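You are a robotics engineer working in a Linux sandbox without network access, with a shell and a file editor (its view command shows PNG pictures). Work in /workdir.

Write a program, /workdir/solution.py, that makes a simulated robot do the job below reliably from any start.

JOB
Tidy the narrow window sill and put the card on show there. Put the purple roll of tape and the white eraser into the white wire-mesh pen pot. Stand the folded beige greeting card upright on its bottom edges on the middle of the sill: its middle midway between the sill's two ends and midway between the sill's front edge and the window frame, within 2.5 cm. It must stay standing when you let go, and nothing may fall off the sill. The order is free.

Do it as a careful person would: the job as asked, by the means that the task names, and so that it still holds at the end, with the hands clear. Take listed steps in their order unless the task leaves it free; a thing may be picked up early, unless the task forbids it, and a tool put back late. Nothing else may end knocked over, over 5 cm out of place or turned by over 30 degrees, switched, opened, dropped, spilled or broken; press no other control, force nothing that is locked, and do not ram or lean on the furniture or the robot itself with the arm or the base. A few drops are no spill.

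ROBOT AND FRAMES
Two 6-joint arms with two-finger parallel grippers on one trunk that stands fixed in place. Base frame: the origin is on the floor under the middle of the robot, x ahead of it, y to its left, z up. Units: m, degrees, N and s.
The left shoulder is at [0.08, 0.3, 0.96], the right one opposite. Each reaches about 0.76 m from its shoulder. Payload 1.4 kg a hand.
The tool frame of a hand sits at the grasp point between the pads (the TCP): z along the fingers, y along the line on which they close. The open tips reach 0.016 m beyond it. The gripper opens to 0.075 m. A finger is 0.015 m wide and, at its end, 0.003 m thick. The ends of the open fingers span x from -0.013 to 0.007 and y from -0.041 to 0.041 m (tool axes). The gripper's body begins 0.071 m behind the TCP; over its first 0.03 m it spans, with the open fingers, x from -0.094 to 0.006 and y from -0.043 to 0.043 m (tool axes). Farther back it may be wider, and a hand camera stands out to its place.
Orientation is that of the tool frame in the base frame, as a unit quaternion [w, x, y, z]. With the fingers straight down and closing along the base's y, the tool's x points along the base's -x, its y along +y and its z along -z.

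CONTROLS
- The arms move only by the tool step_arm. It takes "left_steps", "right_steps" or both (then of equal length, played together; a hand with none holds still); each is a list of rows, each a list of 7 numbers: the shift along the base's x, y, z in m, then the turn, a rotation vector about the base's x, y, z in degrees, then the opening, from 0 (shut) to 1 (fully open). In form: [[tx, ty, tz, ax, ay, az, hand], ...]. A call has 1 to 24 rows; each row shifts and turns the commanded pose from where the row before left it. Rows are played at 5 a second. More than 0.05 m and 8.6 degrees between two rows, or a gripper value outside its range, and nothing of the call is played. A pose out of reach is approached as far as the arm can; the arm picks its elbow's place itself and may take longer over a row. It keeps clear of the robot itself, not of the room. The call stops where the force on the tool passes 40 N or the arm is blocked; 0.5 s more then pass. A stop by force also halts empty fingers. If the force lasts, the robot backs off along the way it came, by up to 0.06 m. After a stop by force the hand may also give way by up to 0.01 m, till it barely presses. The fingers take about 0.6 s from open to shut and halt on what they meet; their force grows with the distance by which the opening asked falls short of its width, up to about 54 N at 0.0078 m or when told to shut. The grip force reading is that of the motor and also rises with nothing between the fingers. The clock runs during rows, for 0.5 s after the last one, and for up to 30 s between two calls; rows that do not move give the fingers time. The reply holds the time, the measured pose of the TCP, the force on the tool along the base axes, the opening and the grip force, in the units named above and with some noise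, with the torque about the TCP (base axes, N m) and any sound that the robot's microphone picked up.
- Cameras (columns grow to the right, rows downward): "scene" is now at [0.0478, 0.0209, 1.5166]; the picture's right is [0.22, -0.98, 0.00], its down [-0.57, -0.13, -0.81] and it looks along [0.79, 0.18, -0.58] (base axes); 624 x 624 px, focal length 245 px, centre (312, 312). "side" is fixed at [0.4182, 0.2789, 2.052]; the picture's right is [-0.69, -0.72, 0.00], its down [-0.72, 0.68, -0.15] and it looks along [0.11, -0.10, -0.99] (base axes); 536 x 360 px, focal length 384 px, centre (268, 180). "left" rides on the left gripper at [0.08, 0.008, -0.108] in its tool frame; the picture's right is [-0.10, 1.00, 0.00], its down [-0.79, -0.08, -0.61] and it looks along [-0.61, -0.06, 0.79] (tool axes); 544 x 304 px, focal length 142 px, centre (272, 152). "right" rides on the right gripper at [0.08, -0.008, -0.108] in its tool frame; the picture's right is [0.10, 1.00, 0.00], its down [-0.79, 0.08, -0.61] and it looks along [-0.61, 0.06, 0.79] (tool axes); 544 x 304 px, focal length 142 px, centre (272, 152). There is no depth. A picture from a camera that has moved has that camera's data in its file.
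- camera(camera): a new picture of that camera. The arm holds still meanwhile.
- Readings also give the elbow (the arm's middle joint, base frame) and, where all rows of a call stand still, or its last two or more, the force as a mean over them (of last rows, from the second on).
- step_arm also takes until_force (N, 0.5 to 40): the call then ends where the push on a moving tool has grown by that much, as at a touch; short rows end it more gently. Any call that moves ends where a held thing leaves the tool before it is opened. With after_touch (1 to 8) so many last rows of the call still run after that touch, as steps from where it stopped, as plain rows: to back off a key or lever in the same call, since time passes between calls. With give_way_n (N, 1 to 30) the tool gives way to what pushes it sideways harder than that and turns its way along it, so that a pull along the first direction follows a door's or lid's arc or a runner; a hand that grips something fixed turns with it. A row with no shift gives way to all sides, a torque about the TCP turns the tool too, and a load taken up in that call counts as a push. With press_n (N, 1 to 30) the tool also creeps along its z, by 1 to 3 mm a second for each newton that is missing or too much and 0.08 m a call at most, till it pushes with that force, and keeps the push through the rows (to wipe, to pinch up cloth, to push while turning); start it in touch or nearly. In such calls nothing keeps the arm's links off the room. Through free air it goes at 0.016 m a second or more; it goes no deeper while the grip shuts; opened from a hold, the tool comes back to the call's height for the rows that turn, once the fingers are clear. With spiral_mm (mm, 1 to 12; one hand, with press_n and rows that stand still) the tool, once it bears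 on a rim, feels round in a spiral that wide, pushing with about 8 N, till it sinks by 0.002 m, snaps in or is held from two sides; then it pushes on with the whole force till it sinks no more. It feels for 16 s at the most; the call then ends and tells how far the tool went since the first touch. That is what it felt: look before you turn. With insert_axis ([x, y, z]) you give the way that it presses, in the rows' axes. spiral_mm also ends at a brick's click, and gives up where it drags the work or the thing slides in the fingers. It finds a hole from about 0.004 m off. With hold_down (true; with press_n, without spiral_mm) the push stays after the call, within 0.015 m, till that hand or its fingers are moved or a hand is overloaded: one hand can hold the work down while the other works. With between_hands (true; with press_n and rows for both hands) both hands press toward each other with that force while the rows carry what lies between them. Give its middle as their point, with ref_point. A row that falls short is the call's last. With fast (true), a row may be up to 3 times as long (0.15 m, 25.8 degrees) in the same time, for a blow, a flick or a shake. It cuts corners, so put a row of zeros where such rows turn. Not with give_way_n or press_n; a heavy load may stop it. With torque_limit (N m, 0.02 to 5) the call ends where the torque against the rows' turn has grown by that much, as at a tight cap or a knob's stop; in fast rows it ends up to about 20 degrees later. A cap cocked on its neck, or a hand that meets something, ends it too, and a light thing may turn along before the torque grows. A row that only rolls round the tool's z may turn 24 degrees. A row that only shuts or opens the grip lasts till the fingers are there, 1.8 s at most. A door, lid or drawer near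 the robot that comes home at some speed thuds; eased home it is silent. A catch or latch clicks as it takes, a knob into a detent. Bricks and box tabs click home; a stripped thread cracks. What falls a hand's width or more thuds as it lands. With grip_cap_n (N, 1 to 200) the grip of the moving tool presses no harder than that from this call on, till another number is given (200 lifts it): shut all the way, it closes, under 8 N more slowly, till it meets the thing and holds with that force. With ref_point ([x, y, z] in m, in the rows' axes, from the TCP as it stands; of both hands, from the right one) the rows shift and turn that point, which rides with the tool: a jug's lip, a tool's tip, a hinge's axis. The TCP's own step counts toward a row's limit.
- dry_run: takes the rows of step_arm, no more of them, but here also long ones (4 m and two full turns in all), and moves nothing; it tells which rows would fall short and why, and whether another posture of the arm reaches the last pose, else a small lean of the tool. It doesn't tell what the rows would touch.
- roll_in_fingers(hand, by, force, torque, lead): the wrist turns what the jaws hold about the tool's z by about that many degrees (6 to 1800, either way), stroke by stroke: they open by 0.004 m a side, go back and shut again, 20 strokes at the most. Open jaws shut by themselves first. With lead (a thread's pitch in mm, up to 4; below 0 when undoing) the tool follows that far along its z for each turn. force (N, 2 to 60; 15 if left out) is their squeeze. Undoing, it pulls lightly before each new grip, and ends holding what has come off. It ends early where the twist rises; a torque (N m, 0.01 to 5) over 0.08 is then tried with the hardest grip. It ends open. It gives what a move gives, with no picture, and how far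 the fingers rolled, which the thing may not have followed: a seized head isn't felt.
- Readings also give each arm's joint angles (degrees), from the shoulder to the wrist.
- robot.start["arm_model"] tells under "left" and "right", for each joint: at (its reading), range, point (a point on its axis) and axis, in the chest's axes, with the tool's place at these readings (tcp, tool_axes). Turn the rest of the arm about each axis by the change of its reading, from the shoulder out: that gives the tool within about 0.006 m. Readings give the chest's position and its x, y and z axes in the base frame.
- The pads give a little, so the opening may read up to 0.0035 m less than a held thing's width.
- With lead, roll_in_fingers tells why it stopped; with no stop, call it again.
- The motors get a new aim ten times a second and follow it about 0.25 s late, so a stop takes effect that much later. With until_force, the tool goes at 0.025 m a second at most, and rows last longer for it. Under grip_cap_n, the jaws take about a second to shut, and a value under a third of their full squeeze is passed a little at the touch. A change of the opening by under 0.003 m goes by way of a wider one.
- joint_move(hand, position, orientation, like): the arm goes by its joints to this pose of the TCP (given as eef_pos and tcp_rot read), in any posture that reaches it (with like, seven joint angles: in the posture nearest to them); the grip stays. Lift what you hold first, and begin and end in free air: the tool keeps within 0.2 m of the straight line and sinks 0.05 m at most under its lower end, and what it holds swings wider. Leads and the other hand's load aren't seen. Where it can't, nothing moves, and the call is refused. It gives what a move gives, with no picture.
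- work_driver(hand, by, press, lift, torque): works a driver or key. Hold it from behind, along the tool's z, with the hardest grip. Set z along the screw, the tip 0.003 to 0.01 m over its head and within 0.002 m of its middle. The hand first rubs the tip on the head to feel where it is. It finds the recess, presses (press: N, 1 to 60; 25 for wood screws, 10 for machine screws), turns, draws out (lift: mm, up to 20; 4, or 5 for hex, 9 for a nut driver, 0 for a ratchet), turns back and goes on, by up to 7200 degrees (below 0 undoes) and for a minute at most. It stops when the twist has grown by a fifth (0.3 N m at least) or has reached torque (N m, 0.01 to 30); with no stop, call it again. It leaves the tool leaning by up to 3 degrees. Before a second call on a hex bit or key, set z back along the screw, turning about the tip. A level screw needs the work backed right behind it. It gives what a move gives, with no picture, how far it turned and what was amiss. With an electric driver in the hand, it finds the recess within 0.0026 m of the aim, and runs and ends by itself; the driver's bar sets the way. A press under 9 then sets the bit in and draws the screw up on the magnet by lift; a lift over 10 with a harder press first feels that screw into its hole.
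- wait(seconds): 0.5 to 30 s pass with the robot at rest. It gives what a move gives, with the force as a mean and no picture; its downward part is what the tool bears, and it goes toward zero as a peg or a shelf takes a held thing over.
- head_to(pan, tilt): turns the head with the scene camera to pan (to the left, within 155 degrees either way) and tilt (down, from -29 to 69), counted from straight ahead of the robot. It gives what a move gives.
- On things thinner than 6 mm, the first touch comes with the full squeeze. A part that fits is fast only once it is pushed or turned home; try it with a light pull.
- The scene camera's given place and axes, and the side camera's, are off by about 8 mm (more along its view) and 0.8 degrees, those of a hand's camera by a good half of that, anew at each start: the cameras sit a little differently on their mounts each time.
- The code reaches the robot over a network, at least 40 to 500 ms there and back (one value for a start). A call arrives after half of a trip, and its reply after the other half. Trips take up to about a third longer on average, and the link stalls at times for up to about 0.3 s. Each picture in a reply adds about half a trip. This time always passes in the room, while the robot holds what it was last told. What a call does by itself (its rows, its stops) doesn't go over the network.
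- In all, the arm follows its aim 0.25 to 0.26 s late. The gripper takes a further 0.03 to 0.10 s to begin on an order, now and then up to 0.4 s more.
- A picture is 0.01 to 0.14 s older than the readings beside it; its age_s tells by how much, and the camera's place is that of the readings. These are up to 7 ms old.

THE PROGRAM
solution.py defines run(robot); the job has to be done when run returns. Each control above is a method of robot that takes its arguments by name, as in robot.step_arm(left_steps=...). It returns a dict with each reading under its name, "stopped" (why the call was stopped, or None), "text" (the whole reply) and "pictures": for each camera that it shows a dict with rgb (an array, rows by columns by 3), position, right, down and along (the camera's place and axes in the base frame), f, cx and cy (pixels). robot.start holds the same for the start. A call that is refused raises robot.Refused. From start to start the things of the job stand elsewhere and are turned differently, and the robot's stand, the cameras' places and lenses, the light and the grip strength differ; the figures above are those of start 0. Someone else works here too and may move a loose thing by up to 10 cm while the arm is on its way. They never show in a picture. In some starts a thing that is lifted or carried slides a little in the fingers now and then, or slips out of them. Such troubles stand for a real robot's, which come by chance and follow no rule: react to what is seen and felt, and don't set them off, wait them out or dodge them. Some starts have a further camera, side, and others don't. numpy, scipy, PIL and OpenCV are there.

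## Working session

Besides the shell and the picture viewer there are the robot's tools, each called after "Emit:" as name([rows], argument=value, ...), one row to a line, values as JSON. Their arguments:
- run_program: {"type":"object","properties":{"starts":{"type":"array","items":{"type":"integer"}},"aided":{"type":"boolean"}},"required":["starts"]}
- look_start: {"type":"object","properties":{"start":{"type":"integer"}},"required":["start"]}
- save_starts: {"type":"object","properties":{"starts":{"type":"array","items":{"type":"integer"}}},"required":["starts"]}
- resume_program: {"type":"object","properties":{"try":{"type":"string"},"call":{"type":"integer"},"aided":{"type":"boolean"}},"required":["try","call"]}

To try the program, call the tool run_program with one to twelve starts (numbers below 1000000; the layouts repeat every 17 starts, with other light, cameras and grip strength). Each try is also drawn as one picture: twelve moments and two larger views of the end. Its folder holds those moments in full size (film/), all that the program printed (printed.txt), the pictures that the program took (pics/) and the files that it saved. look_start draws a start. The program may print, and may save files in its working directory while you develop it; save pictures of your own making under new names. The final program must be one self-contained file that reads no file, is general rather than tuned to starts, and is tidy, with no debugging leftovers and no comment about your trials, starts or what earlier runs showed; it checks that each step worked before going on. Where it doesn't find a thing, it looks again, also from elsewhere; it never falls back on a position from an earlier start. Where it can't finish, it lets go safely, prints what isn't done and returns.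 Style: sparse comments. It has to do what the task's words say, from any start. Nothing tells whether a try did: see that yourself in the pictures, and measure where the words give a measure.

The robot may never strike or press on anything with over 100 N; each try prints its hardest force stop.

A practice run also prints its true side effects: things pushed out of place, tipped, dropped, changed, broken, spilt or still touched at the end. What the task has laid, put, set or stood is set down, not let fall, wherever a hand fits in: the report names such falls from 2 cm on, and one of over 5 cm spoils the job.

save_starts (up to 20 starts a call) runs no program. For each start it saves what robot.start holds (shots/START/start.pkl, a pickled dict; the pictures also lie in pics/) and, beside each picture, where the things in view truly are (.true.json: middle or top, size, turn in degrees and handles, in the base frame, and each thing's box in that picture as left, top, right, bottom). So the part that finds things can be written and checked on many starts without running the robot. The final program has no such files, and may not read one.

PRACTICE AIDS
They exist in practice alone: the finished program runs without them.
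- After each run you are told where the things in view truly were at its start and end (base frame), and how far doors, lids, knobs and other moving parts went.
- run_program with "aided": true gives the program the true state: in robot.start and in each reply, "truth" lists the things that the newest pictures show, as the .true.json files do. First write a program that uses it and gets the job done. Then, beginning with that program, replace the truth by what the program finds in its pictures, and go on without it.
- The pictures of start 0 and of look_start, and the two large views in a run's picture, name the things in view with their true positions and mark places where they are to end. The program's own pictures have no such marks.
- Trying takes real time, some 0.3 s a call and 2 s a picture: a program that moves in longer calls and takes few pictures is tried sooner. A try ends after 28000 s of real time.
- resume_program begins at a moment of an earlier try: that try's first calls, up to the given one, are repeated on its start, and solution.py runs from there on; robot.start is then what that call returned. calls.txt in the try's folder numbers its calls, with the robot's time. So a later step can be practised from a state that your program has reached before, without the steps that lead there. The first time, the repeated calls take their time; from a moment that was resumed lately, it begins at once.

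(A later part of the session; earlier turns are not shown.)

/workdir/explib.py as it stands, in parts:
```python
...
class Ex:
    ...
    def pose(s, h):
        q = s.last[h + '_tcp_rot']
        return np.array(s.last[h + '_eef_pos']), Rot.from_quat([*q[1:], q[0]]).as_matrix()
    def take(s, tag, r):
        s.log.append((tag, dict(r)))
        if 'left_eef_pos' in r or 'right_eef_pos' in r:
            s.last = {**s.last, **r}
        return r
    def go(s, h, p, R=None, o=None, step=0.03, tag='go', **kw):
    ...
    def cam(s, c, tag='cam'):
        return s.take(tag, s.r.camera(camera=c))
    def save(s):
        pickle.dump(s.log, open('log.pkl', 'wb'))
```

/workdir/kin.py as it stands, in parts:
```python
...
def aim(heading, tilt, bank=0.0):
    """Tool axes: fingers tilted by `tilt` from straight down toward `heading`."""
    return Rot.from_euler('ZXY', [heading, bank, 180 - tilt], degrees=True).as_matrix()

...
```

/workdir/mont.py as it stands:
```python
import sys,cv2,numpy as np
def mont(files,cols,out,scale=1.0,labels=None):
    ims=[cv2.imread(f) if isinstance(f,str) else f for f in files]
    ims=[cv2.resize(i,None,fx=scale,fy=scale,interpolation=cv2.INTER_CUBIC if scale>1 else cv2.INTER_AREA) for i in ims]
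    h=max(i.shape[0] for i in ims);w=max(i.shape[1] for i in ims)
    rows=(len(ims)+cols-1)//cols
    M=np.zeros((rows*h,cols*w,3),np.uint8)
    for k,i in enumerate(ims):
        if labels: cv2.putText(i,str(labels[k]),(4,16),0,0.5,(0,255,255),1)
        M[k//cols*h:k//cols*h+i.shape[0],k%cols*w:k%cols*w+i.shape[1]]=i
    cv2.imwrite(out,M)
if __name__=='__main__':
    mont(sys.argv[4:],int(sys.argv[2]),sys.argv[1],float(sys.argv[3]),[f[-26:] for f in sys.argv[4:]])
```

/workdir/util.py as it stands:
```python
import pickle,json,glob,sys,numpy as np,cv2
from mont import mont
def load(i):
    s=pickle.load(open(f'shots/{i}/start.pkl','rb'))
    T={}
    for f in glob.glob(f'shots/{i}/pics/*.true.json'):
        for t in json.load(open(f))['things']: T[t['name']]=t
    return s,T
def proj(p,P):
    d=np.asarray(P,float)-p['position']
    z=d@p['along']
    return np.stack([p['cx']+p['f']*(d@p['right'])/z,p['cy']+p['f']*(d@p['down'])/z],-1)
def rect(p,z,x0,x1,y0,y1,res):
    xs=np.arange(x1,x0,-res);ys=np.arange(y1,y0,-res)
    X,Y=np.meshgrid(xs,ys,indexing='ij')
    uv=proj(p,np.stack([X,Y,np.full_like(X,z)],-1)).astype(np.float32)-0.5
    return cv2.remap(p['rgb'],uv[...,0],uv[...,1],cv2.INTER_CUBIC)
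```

View /workdir/v/a.png

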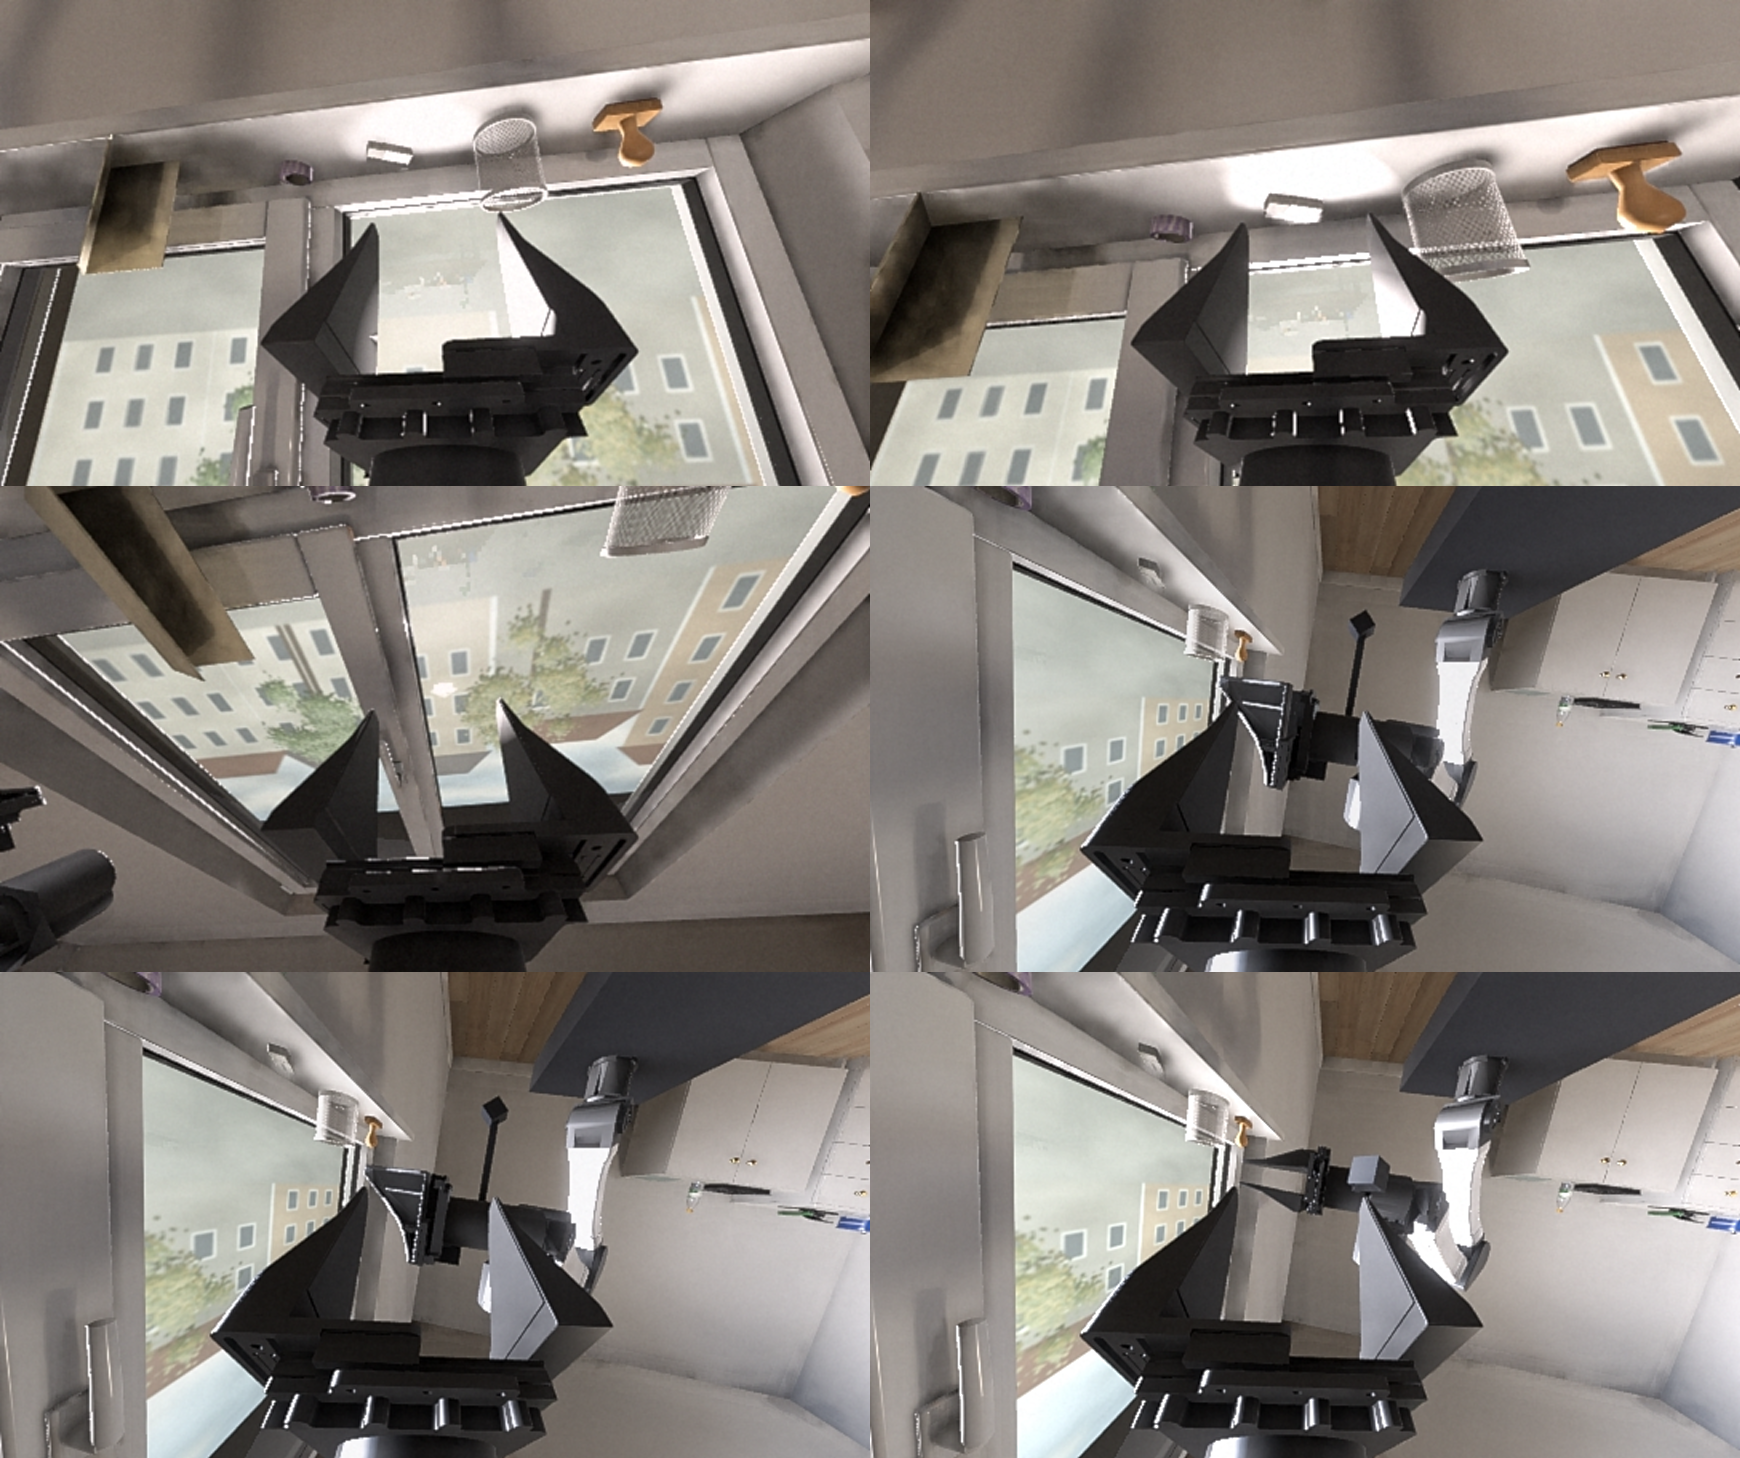

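```bash
cd /workdir; cat >> util.py <<'E'
from scipy.spatial.transform import Rotation as Ro
np.set_printoptions(precision=4,suppress=True,linewidth=150)
def hp(r,h):
    q=r[h+'_tcp_rot'];return np.array(r[h+'_eef_pos']),Ro.from_quat([*q[1:],q[0]]).as_matrix()
def circ(c,r,z,n=32):
    a=np.linspace(0,2*np.pi,n+1);return np.c_[c[0]+r*np.cos(a),c[1]+r*np.sin(a),np.full(n+1,z)]
def wires(T):
    W=[]
    x,y,z=T['window sill']['top']
    ys=np.linspace(y-.694,y+.694,60)
    for dx,dz in ((-.0575,0),(.085,0)): W.append(np.c_[np.full(60,x+dx),ys,np.full(60,z+dz)])
    for n,t in T.items():
        if 'size' not in t or 'centre' not in t: continue
        c=np.array(t['centre']);sz=np.array(t['size'])
        if n in('pen pot','washi tape roll'):
            for k in(-1,1):W.append(circ(c,sz[0]/2,c[2]+k*sz[2]/2))
        else:
            R=Ro.from_euler('z',t['yaw'],degrees=True).as_matrix()
            if n=='greeting card':
                B=np.array([[.0525,-.028],[-.0525,-.028],[.0365,.028]])
                for k in(-1,1):W.append(c+np.c_[B,np.full(3,k*.074)]@R.T)
                for b in B:W.append(c+np.array([[*b,-.074],[*b,.074]])@R.T)
            else:
                B=np.array([[1,1],[1,-1],[-1,-1],[-1,1],[1,1]])*sz[:2]/2
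                for k in(-1,1)[:2 if n=='eraser' else 1]:W.append(c+np.c_[B,np.full(5,k*sz[2]/2)]@R.T)
    return W
def overlay(p,W,s=2,col=(0,255,0),im=None):
    if im is None: im=cv2.resize(p['rgb'][...,::-1],None,fx=s,fy=s,interpolation=cv2.INTER_CUBIC)
    for w in W:
        w=w[(w-p['position'])@p['along']>0.02]
        if len(w)>1:
            uv=(proj(p,w)*s-.5)*16
            cv2.polylines(im,[np.clip(uv,-1e6,1e6).round().astype(np.int32)],False,col,1,cv2.LINE_AA,4)
    return im
E
python3 -c "
from util import *
L=pickle.load(open('runs/002_start1/log.pkl','rb'))
out=[]
for k,ax,off in [(13,0,-0.015),(15,1,0.0)]:
    t,R=hp(L[k-1][1],'left');p=L[k][1]['pictures']['right']
    r=0.0004
    X,Z=np.meshgrid(np.arange(-0.13,0.11,r),np.arange(-0.2,0.04,r))
    O=np.full_like(X,off)
    P=np.stack([X,O,Z] if ax==0 else [O,X,Z],-1)@R.T+t
    uv=proj(p,P).astype(np.float32)-.5
    im=cv2.remap(p['rgb'],uv[...,0],uv[...,1],cv2.INTER_CUBIC)[...,::-1].copy()
    im=(255*(im/255.)**0.6).astype(np.uint8)
    for a in np.arange(-0.12,0.11,0.02):
        for b in np.arange(-0.2,0.04,0.02):
            cv2.circle(im,(int(round((a+.13)/r)),int(round((b+.2)/r))),2 if abs(a)+abs(b)>1e-6 else 4,(0,255,0),-1)
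    out.append(im)
mont(out,2,'v/a.png')
s,T=load(1)
mont([overlay(L[k][1]['pictures']['left'],wires(T),2)[100:420] for k in(4,6)],1,'v/b.png')
mont(['v/a.png','v/b.png'],1,'v/a.png')
"
```

```text
(no output)
```

View /workdir/v/a.png

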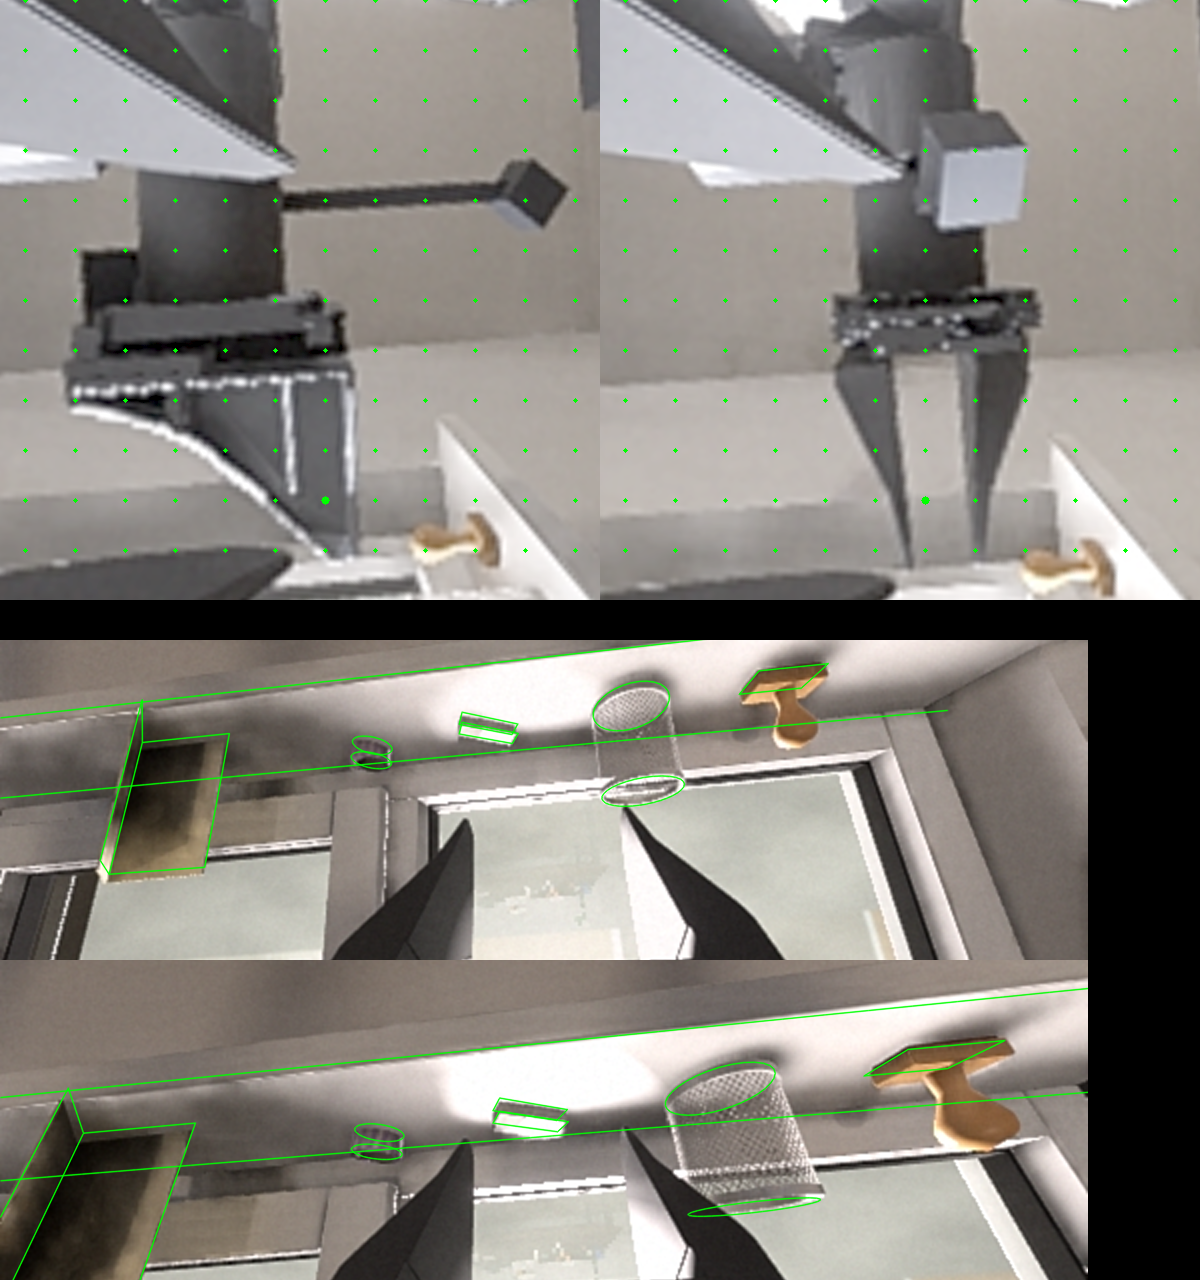

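```bash
cd /workdir; cat > e2.py <<'E'
def run(robot):
    E = Ex(robot)
    T = {t['name']: t for t in robot.start['truth']}
    def go2(h, p, R=None, **k):
        E.go(h, p, R, **k); return E.go(h, p, R, **k)
    try:
        E.go('left', (.36, .3, 1.05), aim(0, 30))
        pot = np.array(T['pen pot']['centre'])
        for n, hd in (('eraser', -45), ('washi tape roll', -26)):
            c = np.array(T[n]['centre'])
            R = aim(hd, 45)
            E.go('left', (c[0] - .06, c[1] + .03, 1.05), R, o=.6 if n == 'eraser' else .9)
            go2('left', (c[0] - .005, c[1], 0.99), R)
            E.cam('left')
            E.go('left', (c[0] - .005, c[1], 0.975), R)
            for k in range(8):
                r = E.take('dn', robot.step_arm(left_steps=[[0, 0, -.003, 0, 0, 0, E.open['left']]]))
                print(r['left_eef_pos'], r['left_force'], r['left_torque'], r['left_tcp_rot'])
            E.cam('left')
            r = E.take('dn', robot.step_arm(left_steps=[[0, 0, .005, 0, 0, 0, E.open['left']]]))
            print(r['left_eef_pos'], r['left_force'])
            E.open['left'] = 0
            r = E.take('cl', robot.step_arm(left_steps=[[0, 0, 0, 0, 0, 0, 0]] * 2, grip_cap_n=20))
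            print(r['text'])
            E.go('left', (c[0] - .005, c[1], 1.0), R)
            E.cam('left')
            E.go('left', (c[0] - .02, c[1], 1.10), aim(hd, 55))
            go2('left', (pot[0], pot[1], 1.09), aim(5, 50))
            E.cam('left')
            r = E.go('left', (pot[0], pot[1], 1.075), aim(5, 50))
            r = E.go('left', (pot[0], pot[1], 1.075), o=.7); print(r['text'])
            E.go('left', (pot[0] - .08, pot[1], 1.11), aim(5, 50))
            E.cam('left')
        c = np.array(T['greeting card']['centre'])
        u = np.array([-np.sin(np.radians(32)), np.cos(np.radians(32)), 0])
        edge = np.array([c[0] - .028, c[1] + .0365, 1.06])
        R = aim(-58, 70)
        E.go('left', edge + u * .15, R, o=.6)
        go2('left', edge + u * .05, R)
        E.cam('left')
        go2('left', edge - u * .015, R)
        E.cam('left')
        E.open['left'] = 0
        r = E.take('cl', robot.step_arm(left_steps=[[0, 0, 0, 0, 0, 0, 0]] * 2, grip_cap_n=20))
        print(r['text'])
        g = edge - u * .015
        E.go('left', g + [0, 0, .015], R)
        E.cam('left')
        g[:2] += np.array(T['window sill']['top'][:2]) - c[:2]
        go2('left', g + [0, 0, .015], R)
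        E.cam('left')
        for k in range(7):
            r = E.take('dn', robot.step_arm(left_steps=[[0, 0, -.003, 0, 0, 0, E.open['left']]]))
            print(r['left_eef_pos'], r['left_force'], r['left_torque'], r['left_tcp_rot'])
        E.cam('left')
        E.go('left', E.pose('left')[0], o=.4)
        E.go('left', g + u * .1, R)
        E.cam('left')
    finally:
        E.save()
E
cat kin.py explib.py e2.py > solution.py
```

```text
(no output)
```

Emit:
run_program(starts=[1], aided=true)

```text
start 1: the program ran to its end; ended at 105 s after 77 calls; force stops 1, the hardest at 40 N; side effects: none; picture: runs/003_start1/film.png
truly, at the start (base frame, m): washi tape roll middle [0.594, 0.036, 0.96], turned 81.0 degrees; pen pot middle [0.572, 0.345, 0.999], turned -133.0 degrees; eraser middle [0.574, 0.187, 0.956], turned -118.0 degrees; greeting card middle [0.518, -0.148, 1.024], turned 90.0 degrees; window sill top [0.55, 0.05, 0.95], turned -90.0 degrees; rubber stamp middle [0.55, 0.488, 0.989], turned 90.0 degrees
truly, at the end (base frame, m): washi tape roll middle [0.573, 0.343, 0.964], turned 110.0 degrees; pen pot middle [0.572, 0.345, 0.999], turned -133.0 degrees; eraser middle [0.572, 0.207, 0.956], turned -131.0 degrees; greeting card middle [0.549, 0.049, 1.024], turned 90.0 degrees; window sill top [0.55, 0.05, 0.95], turned -90.0 degrees; window handle middle [0.579, 0.006, 1.347], turned to 0.0 degrees (shut 0.0, open 90.0); rubber stamp middle [0.55, 0.488, 0.989], turned 90.0 degrees
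truly, parts that move: window handle turns from 0 (shut) to 90 (open) degrees: 0 at the start, 0 to 0 on the way, 0 at the end
 -0.7 -2.9] [ 0.3 -0.3 -1.1] F [-6.8, 4.8, -2.7] w 0.0446 0.0 None [] 77.6
go left [ 0.464 -0.069  1.06 ] err [-0.4 -1.9 -0.3] [-0.1  0.  -0.3] F [-5.5, 4.4, -2.1] w 0.0446 0.1 None [] 78.7
go left [ 0.498 -0.124  1.06 ] err [1.2 1.4 1.9] [-0.1  0.   0.1] F [-8.3, 7.6, -4.7] w 0.0446 0.1 None [] 80.9
go left [ 0.498 -0.124  1.06 ] err [0.8 0.2 1.7] [0.  0.  0.1] F [-3.3, 2.7, 0.4] w 0.0446 0.1 None [] 82.1
clock: 85.9
left_eef_pos: [0.4995, -0.1248, 1.0609]
left_tcp_rot: [0.502, 0.395, 0.718, -0.277]
left_force: [-1.4, 2.0, 0.1]
left_mean force: [-2.73, 2.61, -0.83]
left_torque: [-0.08, -0.07, -0.03]
left_grip_width: 0.0004
left_grasp_force: 49.5
left_joint angles: [40.0, 30.5, 0.0, 73.8, 6.7, 73.4, -6.2]
left_elbow: [0.1779, 0.2011, 1.188]
right_eef_pos: [0.3056, -0.2996, 0.8845]
right_tcp_rot: [0.001, -0.001, 1.0, 0.003]
right_force: [1.3, -1.0, 0.2]
right_mean force: [0.04, 0.01, 0.13]
right_torque: [-0.01, 0.01, 0.0]
right_grip_width: 0.0749
right_grasp_force: 0.1
right_joint angles: [-0.1, 7.9, 0.0, 118.4, 53.6, 89.7, -0.2]
right_elbow: [0.1161, -0.3001, 1.2211]
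left joints allow a turn about the tool's z of: [110.0, -120.0]
chest position: [0.0, -0.0002, 0.96]
chest axes: [[1.0, 0.0, 0.0], [0.0, 1.0, 0.0], [0.0, 0.0, 1.0]]
head pan, tilt: [8.5, 45.3]
stops so far: 1, the hardest at 40 N
go left [ 0.498 -0.124  1.075] err [-0.8 -0.4 -6.6] [ 0.3  0.4 -0.1] F [2.7, -1.3, -0.1] w 0.0004 49.4 None [] 87.0
go left [0.53  0.074 1.075] err [ 4.3 -1.7 -1.7] [0.1 0.3 0.5] F [4.7, -1.8, 2.5] w 0.0004 49.1 None [] 90.2
go left [0.53  0.074 1.075] err [-2.1 -1.2 -1.2] [ 0.1  0.5 -0.1] F [5.1, -1.8, 1.5] w 0.0004 49.5 None [] 91.4
[0.527, 0.0729, 1.0697] [4.7, -1.5, 1.6] [0.02, 0.1, 0.04] [0.496, 0.397, 0.719, -0.281]
[0.5268, 0.073, 1.0668] [3.9, -2.7, 2.2] [0.04, 0.1, 0.07] [0.496, 0.397, 0.719, -0.281]
[0.5264, 0.0733, 1.0638] [3.4, -2.2, 0.9] [0.0, 0.11, 0.06] [0.495, 0.397, 0.72, -0.281]
[0.5264, 0.0734, 1.061] [4.3, -2.2, 1.3] [0.03, 0.12, 0.08] [0.496, 0.397, 0.719, -0.281]
[0.5266, 0.0734, 1.0587] [5.1, -2.1, 1.3] [0.03, 0.1, 0.07] [0.497, 0.397, 0.719, -0.28]
[0.5276, 0.0732, 1.0587] [4.3, -2.0, 1.6] [0.03, 0.13, 0.12] [0.501, 0.397, 0.716, -0.28]
[0.5281, 0.0731, 1.0586] [4.4, -1.8, 2.7] [0.01, 0.15, 0.06] [0.503, 0.398, 0.714, -0.28]
go left [0.528 0.073 1.059] err [-0.4 -0.8 -0.1] [ 0.   0.1 -0.2] F [0.2, 0.4, 0.7] w 0.0302 0.1 None [] 102.5
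go left [0.477 0.159 1.06 ] err [ 1.9  1.4 -1.7] [ 0.  -0.4  0.4] F [4.9, -1.4, 1.7] w 0.0302 0.1 None [] 104.3
```

```bash
cd /workdir; grep -v -E '^(right_|chest|head|left_elbow|left_joint|left joints|left_tcp|left_torque|left_force)' runs/003_start1/printed.txt | head -72 | cut -c1-170; python3 -c "
from util import *
L=pickle.load(open('runs/003_start1/log.pkl','rb'))
ims=[p['rgb'][::-1,::-1,::-1] for t,r in L[1:] for c,p in r.get('pictures',{}).items() if c in('left','right')]
mont(ims,3,'v/a.png',1,range(20))
"
```

```text
go left [0.36 0.3  1.05] err [-0.2 -0.4 -4.8] [-0.1  0.5 -0.3] F [-1.7, -0.8, -4.5] w 0.0749 0.0 None [] 2.0
go left [0.514 0.217 1.05 ] err [-0.5  4.   6.4] [-0.1 -0.4  1. ] F [-7.9, -1.2, -4.6] w 0.045 0.0 None [] 4.5
go left [0.569 0.187 0.99 ] err [-2.4 -1.9 -0.6] [-0.5  0.4 -1. ] F [-6.9, 0.9, -3.5] w 0.045 0.1 None [] 6.3
go left [0.569 0.187 0.99 ] err [ 1.7 -1.1  1. ] [-0.1 -0.3 -0. ] F [4.7, 1.1, 2.0] w 0.045 0.0 None [] 7.4
go left [0.569 0.187 0.975] err [ 4.1 -1.1  4. ] [-0.1 -1.1  0.1] F [1.1, -0.1, 1.5] w 0.045 0.0 None [] 9.2
[0.5742, 0.1854, 0.9788] [4.5, 0.1, 3.5] [-0.02, 0.09, -0.03] [0.365, 0.354, 0.849, -0.144]
[0.5776, 0.185, 0.9789] [5.5, 0.1, 3.4] [-0.02, 0.08, -0.01] [0.373, 0.354, 0.846, -0.142]
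[0.5791, 0.1846, 0.9789] [6.3, 0.6, 5.0] [-0.04, 0.08, -0.01] [0.377, 0.355, 0.844, -0.141]
[0.5818, 0.1843, 0.9787] [6.0, 0.0, 3.8] [-0.05, 0.07, 0.03] [0.383, 0.355, 0.841, -0.14]
[0.5824, 0.1836, 0.9784] [0.0, 0.3, 4.5] [-0.02, 0.11, 0.01] [0.387, 0.355, 0.84, -0.139]
[0.5837, 0.1837, 0.9786] [4.9, 0.7, 4.3] [-0.02, 0.06, -0.02] [0.39, 0.356, 0.838, -0.139]
[0.5862, 0.183, 0.9786] [5.8, -0.9, 4.4] [-0.05, 0.07, 0.02] [0.396, 0.357, 0.835, -0.137]
[0.5874, 0.1831, 0.9773] [1.0, 0.0, 4.7] [-0.06, 0.07, 0.03] [0.4, 0.357, 0.833, -0.137]
[0.5871, 0.1829, 0.9778] [-0.9, 0.3, 1.5]
clock: 23.3
left_eef_pos: [0.5801, 0.1841, 0.9726]
left_mean force: [0.66, 0.06, 2.54]
left_grip_width: 0.0
left_grasp_force: 40.2
go left [0.569 0.187 1.   ] err [-11.3   0.6 -16.8] [ 0.6  3.7 -0.2] F [-0.2, 0.3, -0.4] w 0.0 40.2 None [] 24.5
go left [0.554 0.187 1.1  ] err [  3.6   1.8 -10.6] [0.8 0.7 0.3] F [1.7, -0.4, -2.2] w 0.0 40.5 None [] 26.9
go left [0.572 0.345 1.09 ] err [-2.6 -1.1 14. ] [ 0.1 -1.5 -0.3] F [-0.7, -0.2, 0.9] w 0.0 40.3 None [] 29.6
go left [0.572 0.345 1.09 ] err [0.5 1.6 1.6] [ 0.3 -0.1  0.3] F [-5.4, -1.1, -1.7] w 0.0 40.0 None [] 30.8
go left [0.572 0.345 1.075] err [ 0.3  0.7 -9.1] [-0.   1.5  0.1] F [7.8, 0.4, 4.2] w 0.0 39.7 None [] 32.6
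go left [0.572 0.345 1.075] err [-0.8 -0.1 -2.9] [-0.1 -0.2 -0. ] F [-1.2, 0.0, -1.9] w 0.0526 0.0 None [] 34.3
clock: 34.3
left_eef_pos: [0.5712, 0.3449, 1.0721]
left_grip_width: 0.0526
left_grasp_force: 0.0
go left [0.492 0.345 1.11 ] err [4.  0.1 4.8] [ 0.  -0.7  0.4] F [-1.4, -2.4, -1.4] w 0.0526 0.1 None [] 35.9
go left [0.534 0.066 1.05 ] err [-4.4  1.8  3. ] [-0.1 -0.1  0.3] F [-1.6, 0.3, -1.0] w 0.0677 0.0 None [] 39.5
go left [0.589 0.036 0.99 ] err [-3.8  3.2  3.3] [0.3 0.4 0.5] F [0.1, -0.6, 0.8] w 0.0677 0.0 stopped in row 4 (left hand): the force on the tool passed its limit at 40 
go left [0.589 0.036 0.99 ] err [-3.7  2.8  2.9] [0.2 0.6 0.3] F [-10.0, 4.4, -3.6] w 0.0677 0.1 None [] 42.7
go left [0.589 0.036 0.975] err [ 1.   1.8 15.2] [ 0.1 -1.3  1.2] F [-1.6, -0.1, 4.9] w 0.0677 0.0 None [] 44.5
[0.591, 0.0379, 0.9901] [-1.3, -0.3, 6.5] [-0.21, -1.18, 0.4] [0.387, 0.198, 0.897, -0.078]
[0.5925, 0.0377, 0.9897] [0.9, -1.5, 7.2] [-0.2, -1.06, 0.49] [0.392, 0.195, 0.896, -0.077]
[0.5932, 0.0374, 0.9891] [-2.8, 0.1, 6.5] [-0.17, -1.17, 0.47] [0.395, 0.195, 0.894, -0.078]
[0.5942, 0.0376, 0.9886] [-3.3, -0.3, 7.7] [-0.25, -1.47, 0.55] [0.398, 0.194, 0.893, -0.076]
[0.595, 0.0373, 0.9881] [-3.2, 0.8, 7.5] [-0.19, -1.35, 0.55] [0.401, 0.194, 0.892, -0.077]
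[0.596, 0.0365, 0.9872] [-2.1, -0.3, 9.1] [-0.16, -1.38, 0.56] [0.406, 0.192, 0.89, -0.076]
[0.5967, 0.0368, 0.9871] [-4.3, 0.8, 7.3] [-0.21, -1.65, 0.63] [0.407, 0.192, 0.89, -0.075]
[0.5977, 0.0353, 0.985] [-0.8, -1.8, 8.7] [-0.1, -1.3, 0.56] [0.412, 0.192, 0.888, -0.076]
[0.5967, 0.0352, 0.9845] [-14.3, 5.7, 0.9]
clock: 58.5
left_eef_pos: [0.5936, 0.0303, 0.9676]
left_mean force: [-4.81, 1.58, 1.78]
left_grip_width: 0.0407
left_grasp_force: 19.0
stops so far: 1, the hardest at 40 N
go left [0.589 0.036 1.   ] err [ -2.3   0.8 -13.9] [ 0.7  1.2 -0.1] F [-4.7, 2.7, -1.8] w 0.0407 19.3 None [] 59.9
go left [0.574 0.036 1.1  ] err [ 4.7  2.3 -9.7] [ 0.6  1.4 -0.4] F [-5.8, 1.9, -5.0] w 0.0407 18.9 None [] 62.3
go left [0.572 0.345 1.09 ] err [-4.2 -0.3  6. ] [ 0.1 -0.5  0.6] F [3.2, 0.5, 1.5] w 0.0407 18.8 None [] 65.4
go left [0.572 0.345 1.09 ] err [-2.7 -0.5  3.4] [ 0.1 -0.4  0.1] F [-5.1, -0.9, -3.9] w 0.0407 18.7 None [] 66.6
go left [0.572 0.345 1.075] err [ 1.6 -0.4  3.2] [-0.  -0.4 -0.1] F [2.1, -0.8, 2.8] w 0.0407 19.1 None [] 68.4
go left [0.572 0.345 1.075] err [ 1.5  0.4 -4.8] [-0.   0.5 -0. ] F [3.2, 0.1, 2.1] w 0.0529 0.0 None [] 70.0
clock: 70.0
left_eef_pos: [0.5735, 0.3454, 1.0702]
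left_grip_width: 0.0529
left_grasp_force: 0.0
heard: thud
stops so far: 1, the hardest at 40 N
go left [0.492 0.345 1.11 ] err [3.7 0.7 1.5] [ 0.  -0.6  0.2] F [6.4, -0.2, 4.0] w 0.0529 0.1 None [] 71.8
go left [0.411 0.016 1.06 ] err [-1.4  2.7  4.8] [-0.1 -0.1  0.5] F [-2.9, 0.5, -0.1] w 0.0446 0.0 None [] 75.8
go left [ 0.464 -0.069  1.06 ] err [-3.4 -0.7 -2.9] [ 0.3 -0.3 -1.1] F [-6.8, 4.8, -2.7] w 0.0446 0.0 None [] 77.6
go left [ 0.464 -0.069  1.06 ] err [-0.4 -1.9 -0.3] [-0.1  0.  -0.3] F [-5.5, 4.4, -2.1] w 0.0446 0.1 None [] 78.7
go left [ 0.498 -0.124  1.06 ] err [1.2 1.4 1.9] [-0.1  0.   0.1] F [-8.3, 7.6, -4.7] w 0.0446 0.1 None [] 80.9
go left [ 0.498 -0.124  1.06 ] err [0.8 0.2 1.7] [0.  0.  0.1] F [-3.3, 2.7, 0.4] w 0.0446 0.1 None [] 82.1
clock: 85.9
left_eef_pos: [0.4995, -0.1248, 1.0609]
left_mean force: [-2.73, 2.61, -0.83]
left_grip_width: 0.0004
left_grasp_force: 49.5
```

View /workdir/v/a.png

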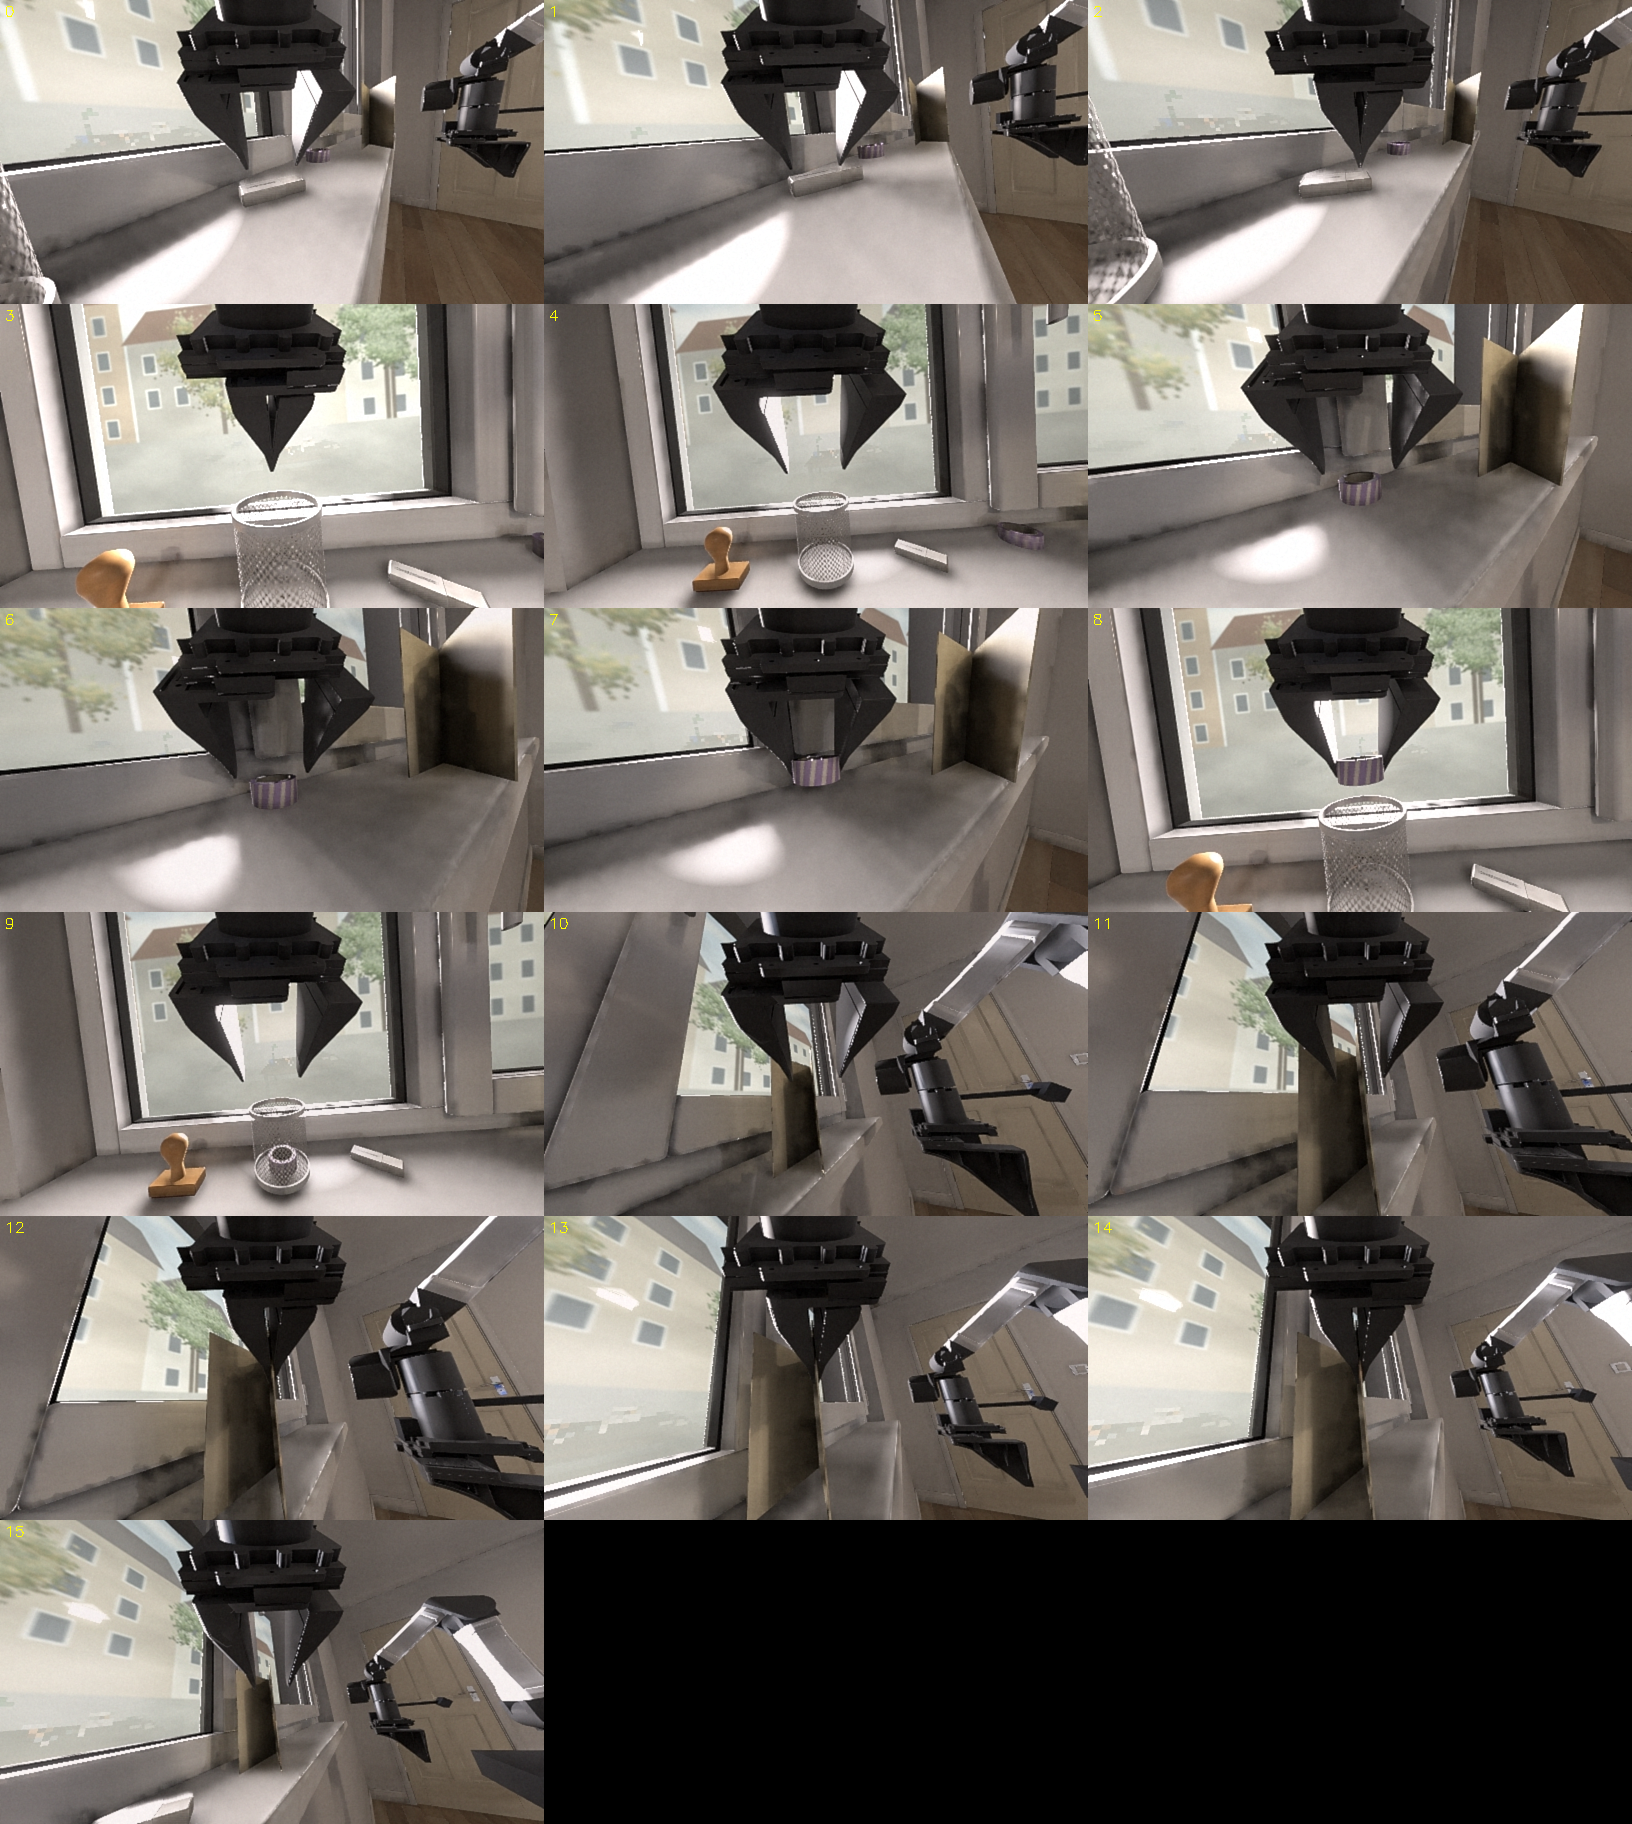

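```bash
cd /workdir; python3 -c "
from util import *
L=pickle.load(open('runs/003_start1/log.pkl','rb'))
P=[p for t,r in L[1:] for c,p in r.get('pictures',{}).items() if c in('left','right')]
L2=pickle.load(open('runs/002_start1/log.pkl','rb'))
out=[]
for p,xx in [(P[4],.085),(L2[4][1]['pictures']['left'],.085),(L2[4][1]['pictures']['left'],.063),(load(1)[0]['pictures']['scene'],.085),(load(1)[0]['pictures']['scene'],.063)]:
    r=0.0008
    Y,Z=np.meshgrid(np.arange(.72,-.72,-r),np.arange(.16,-.02,-r))
    uv=proj(p,np.stack([Y*0+.55+xx,Y+.05,Z+.95],-1)).astype(np.float32)-.5
    im=cv2.remap(p['rgb'],uv[...,0],uv[...,1],cv2.INTER_CUBIC)[...,::-1].copy()
    for a in np.arange(-.7,.71,.05):
        for b in np.arange(0,.16,.05):
            cv2.circle(im,(int(round((.72-a)/r)),int(round((.16-b)/r))),1 if abs(a)>1e-6 else 3,(0,255,0),-1)
    out.append(im)
mont(out,1,'v/a.png')
"
```

```text
(no output)
```

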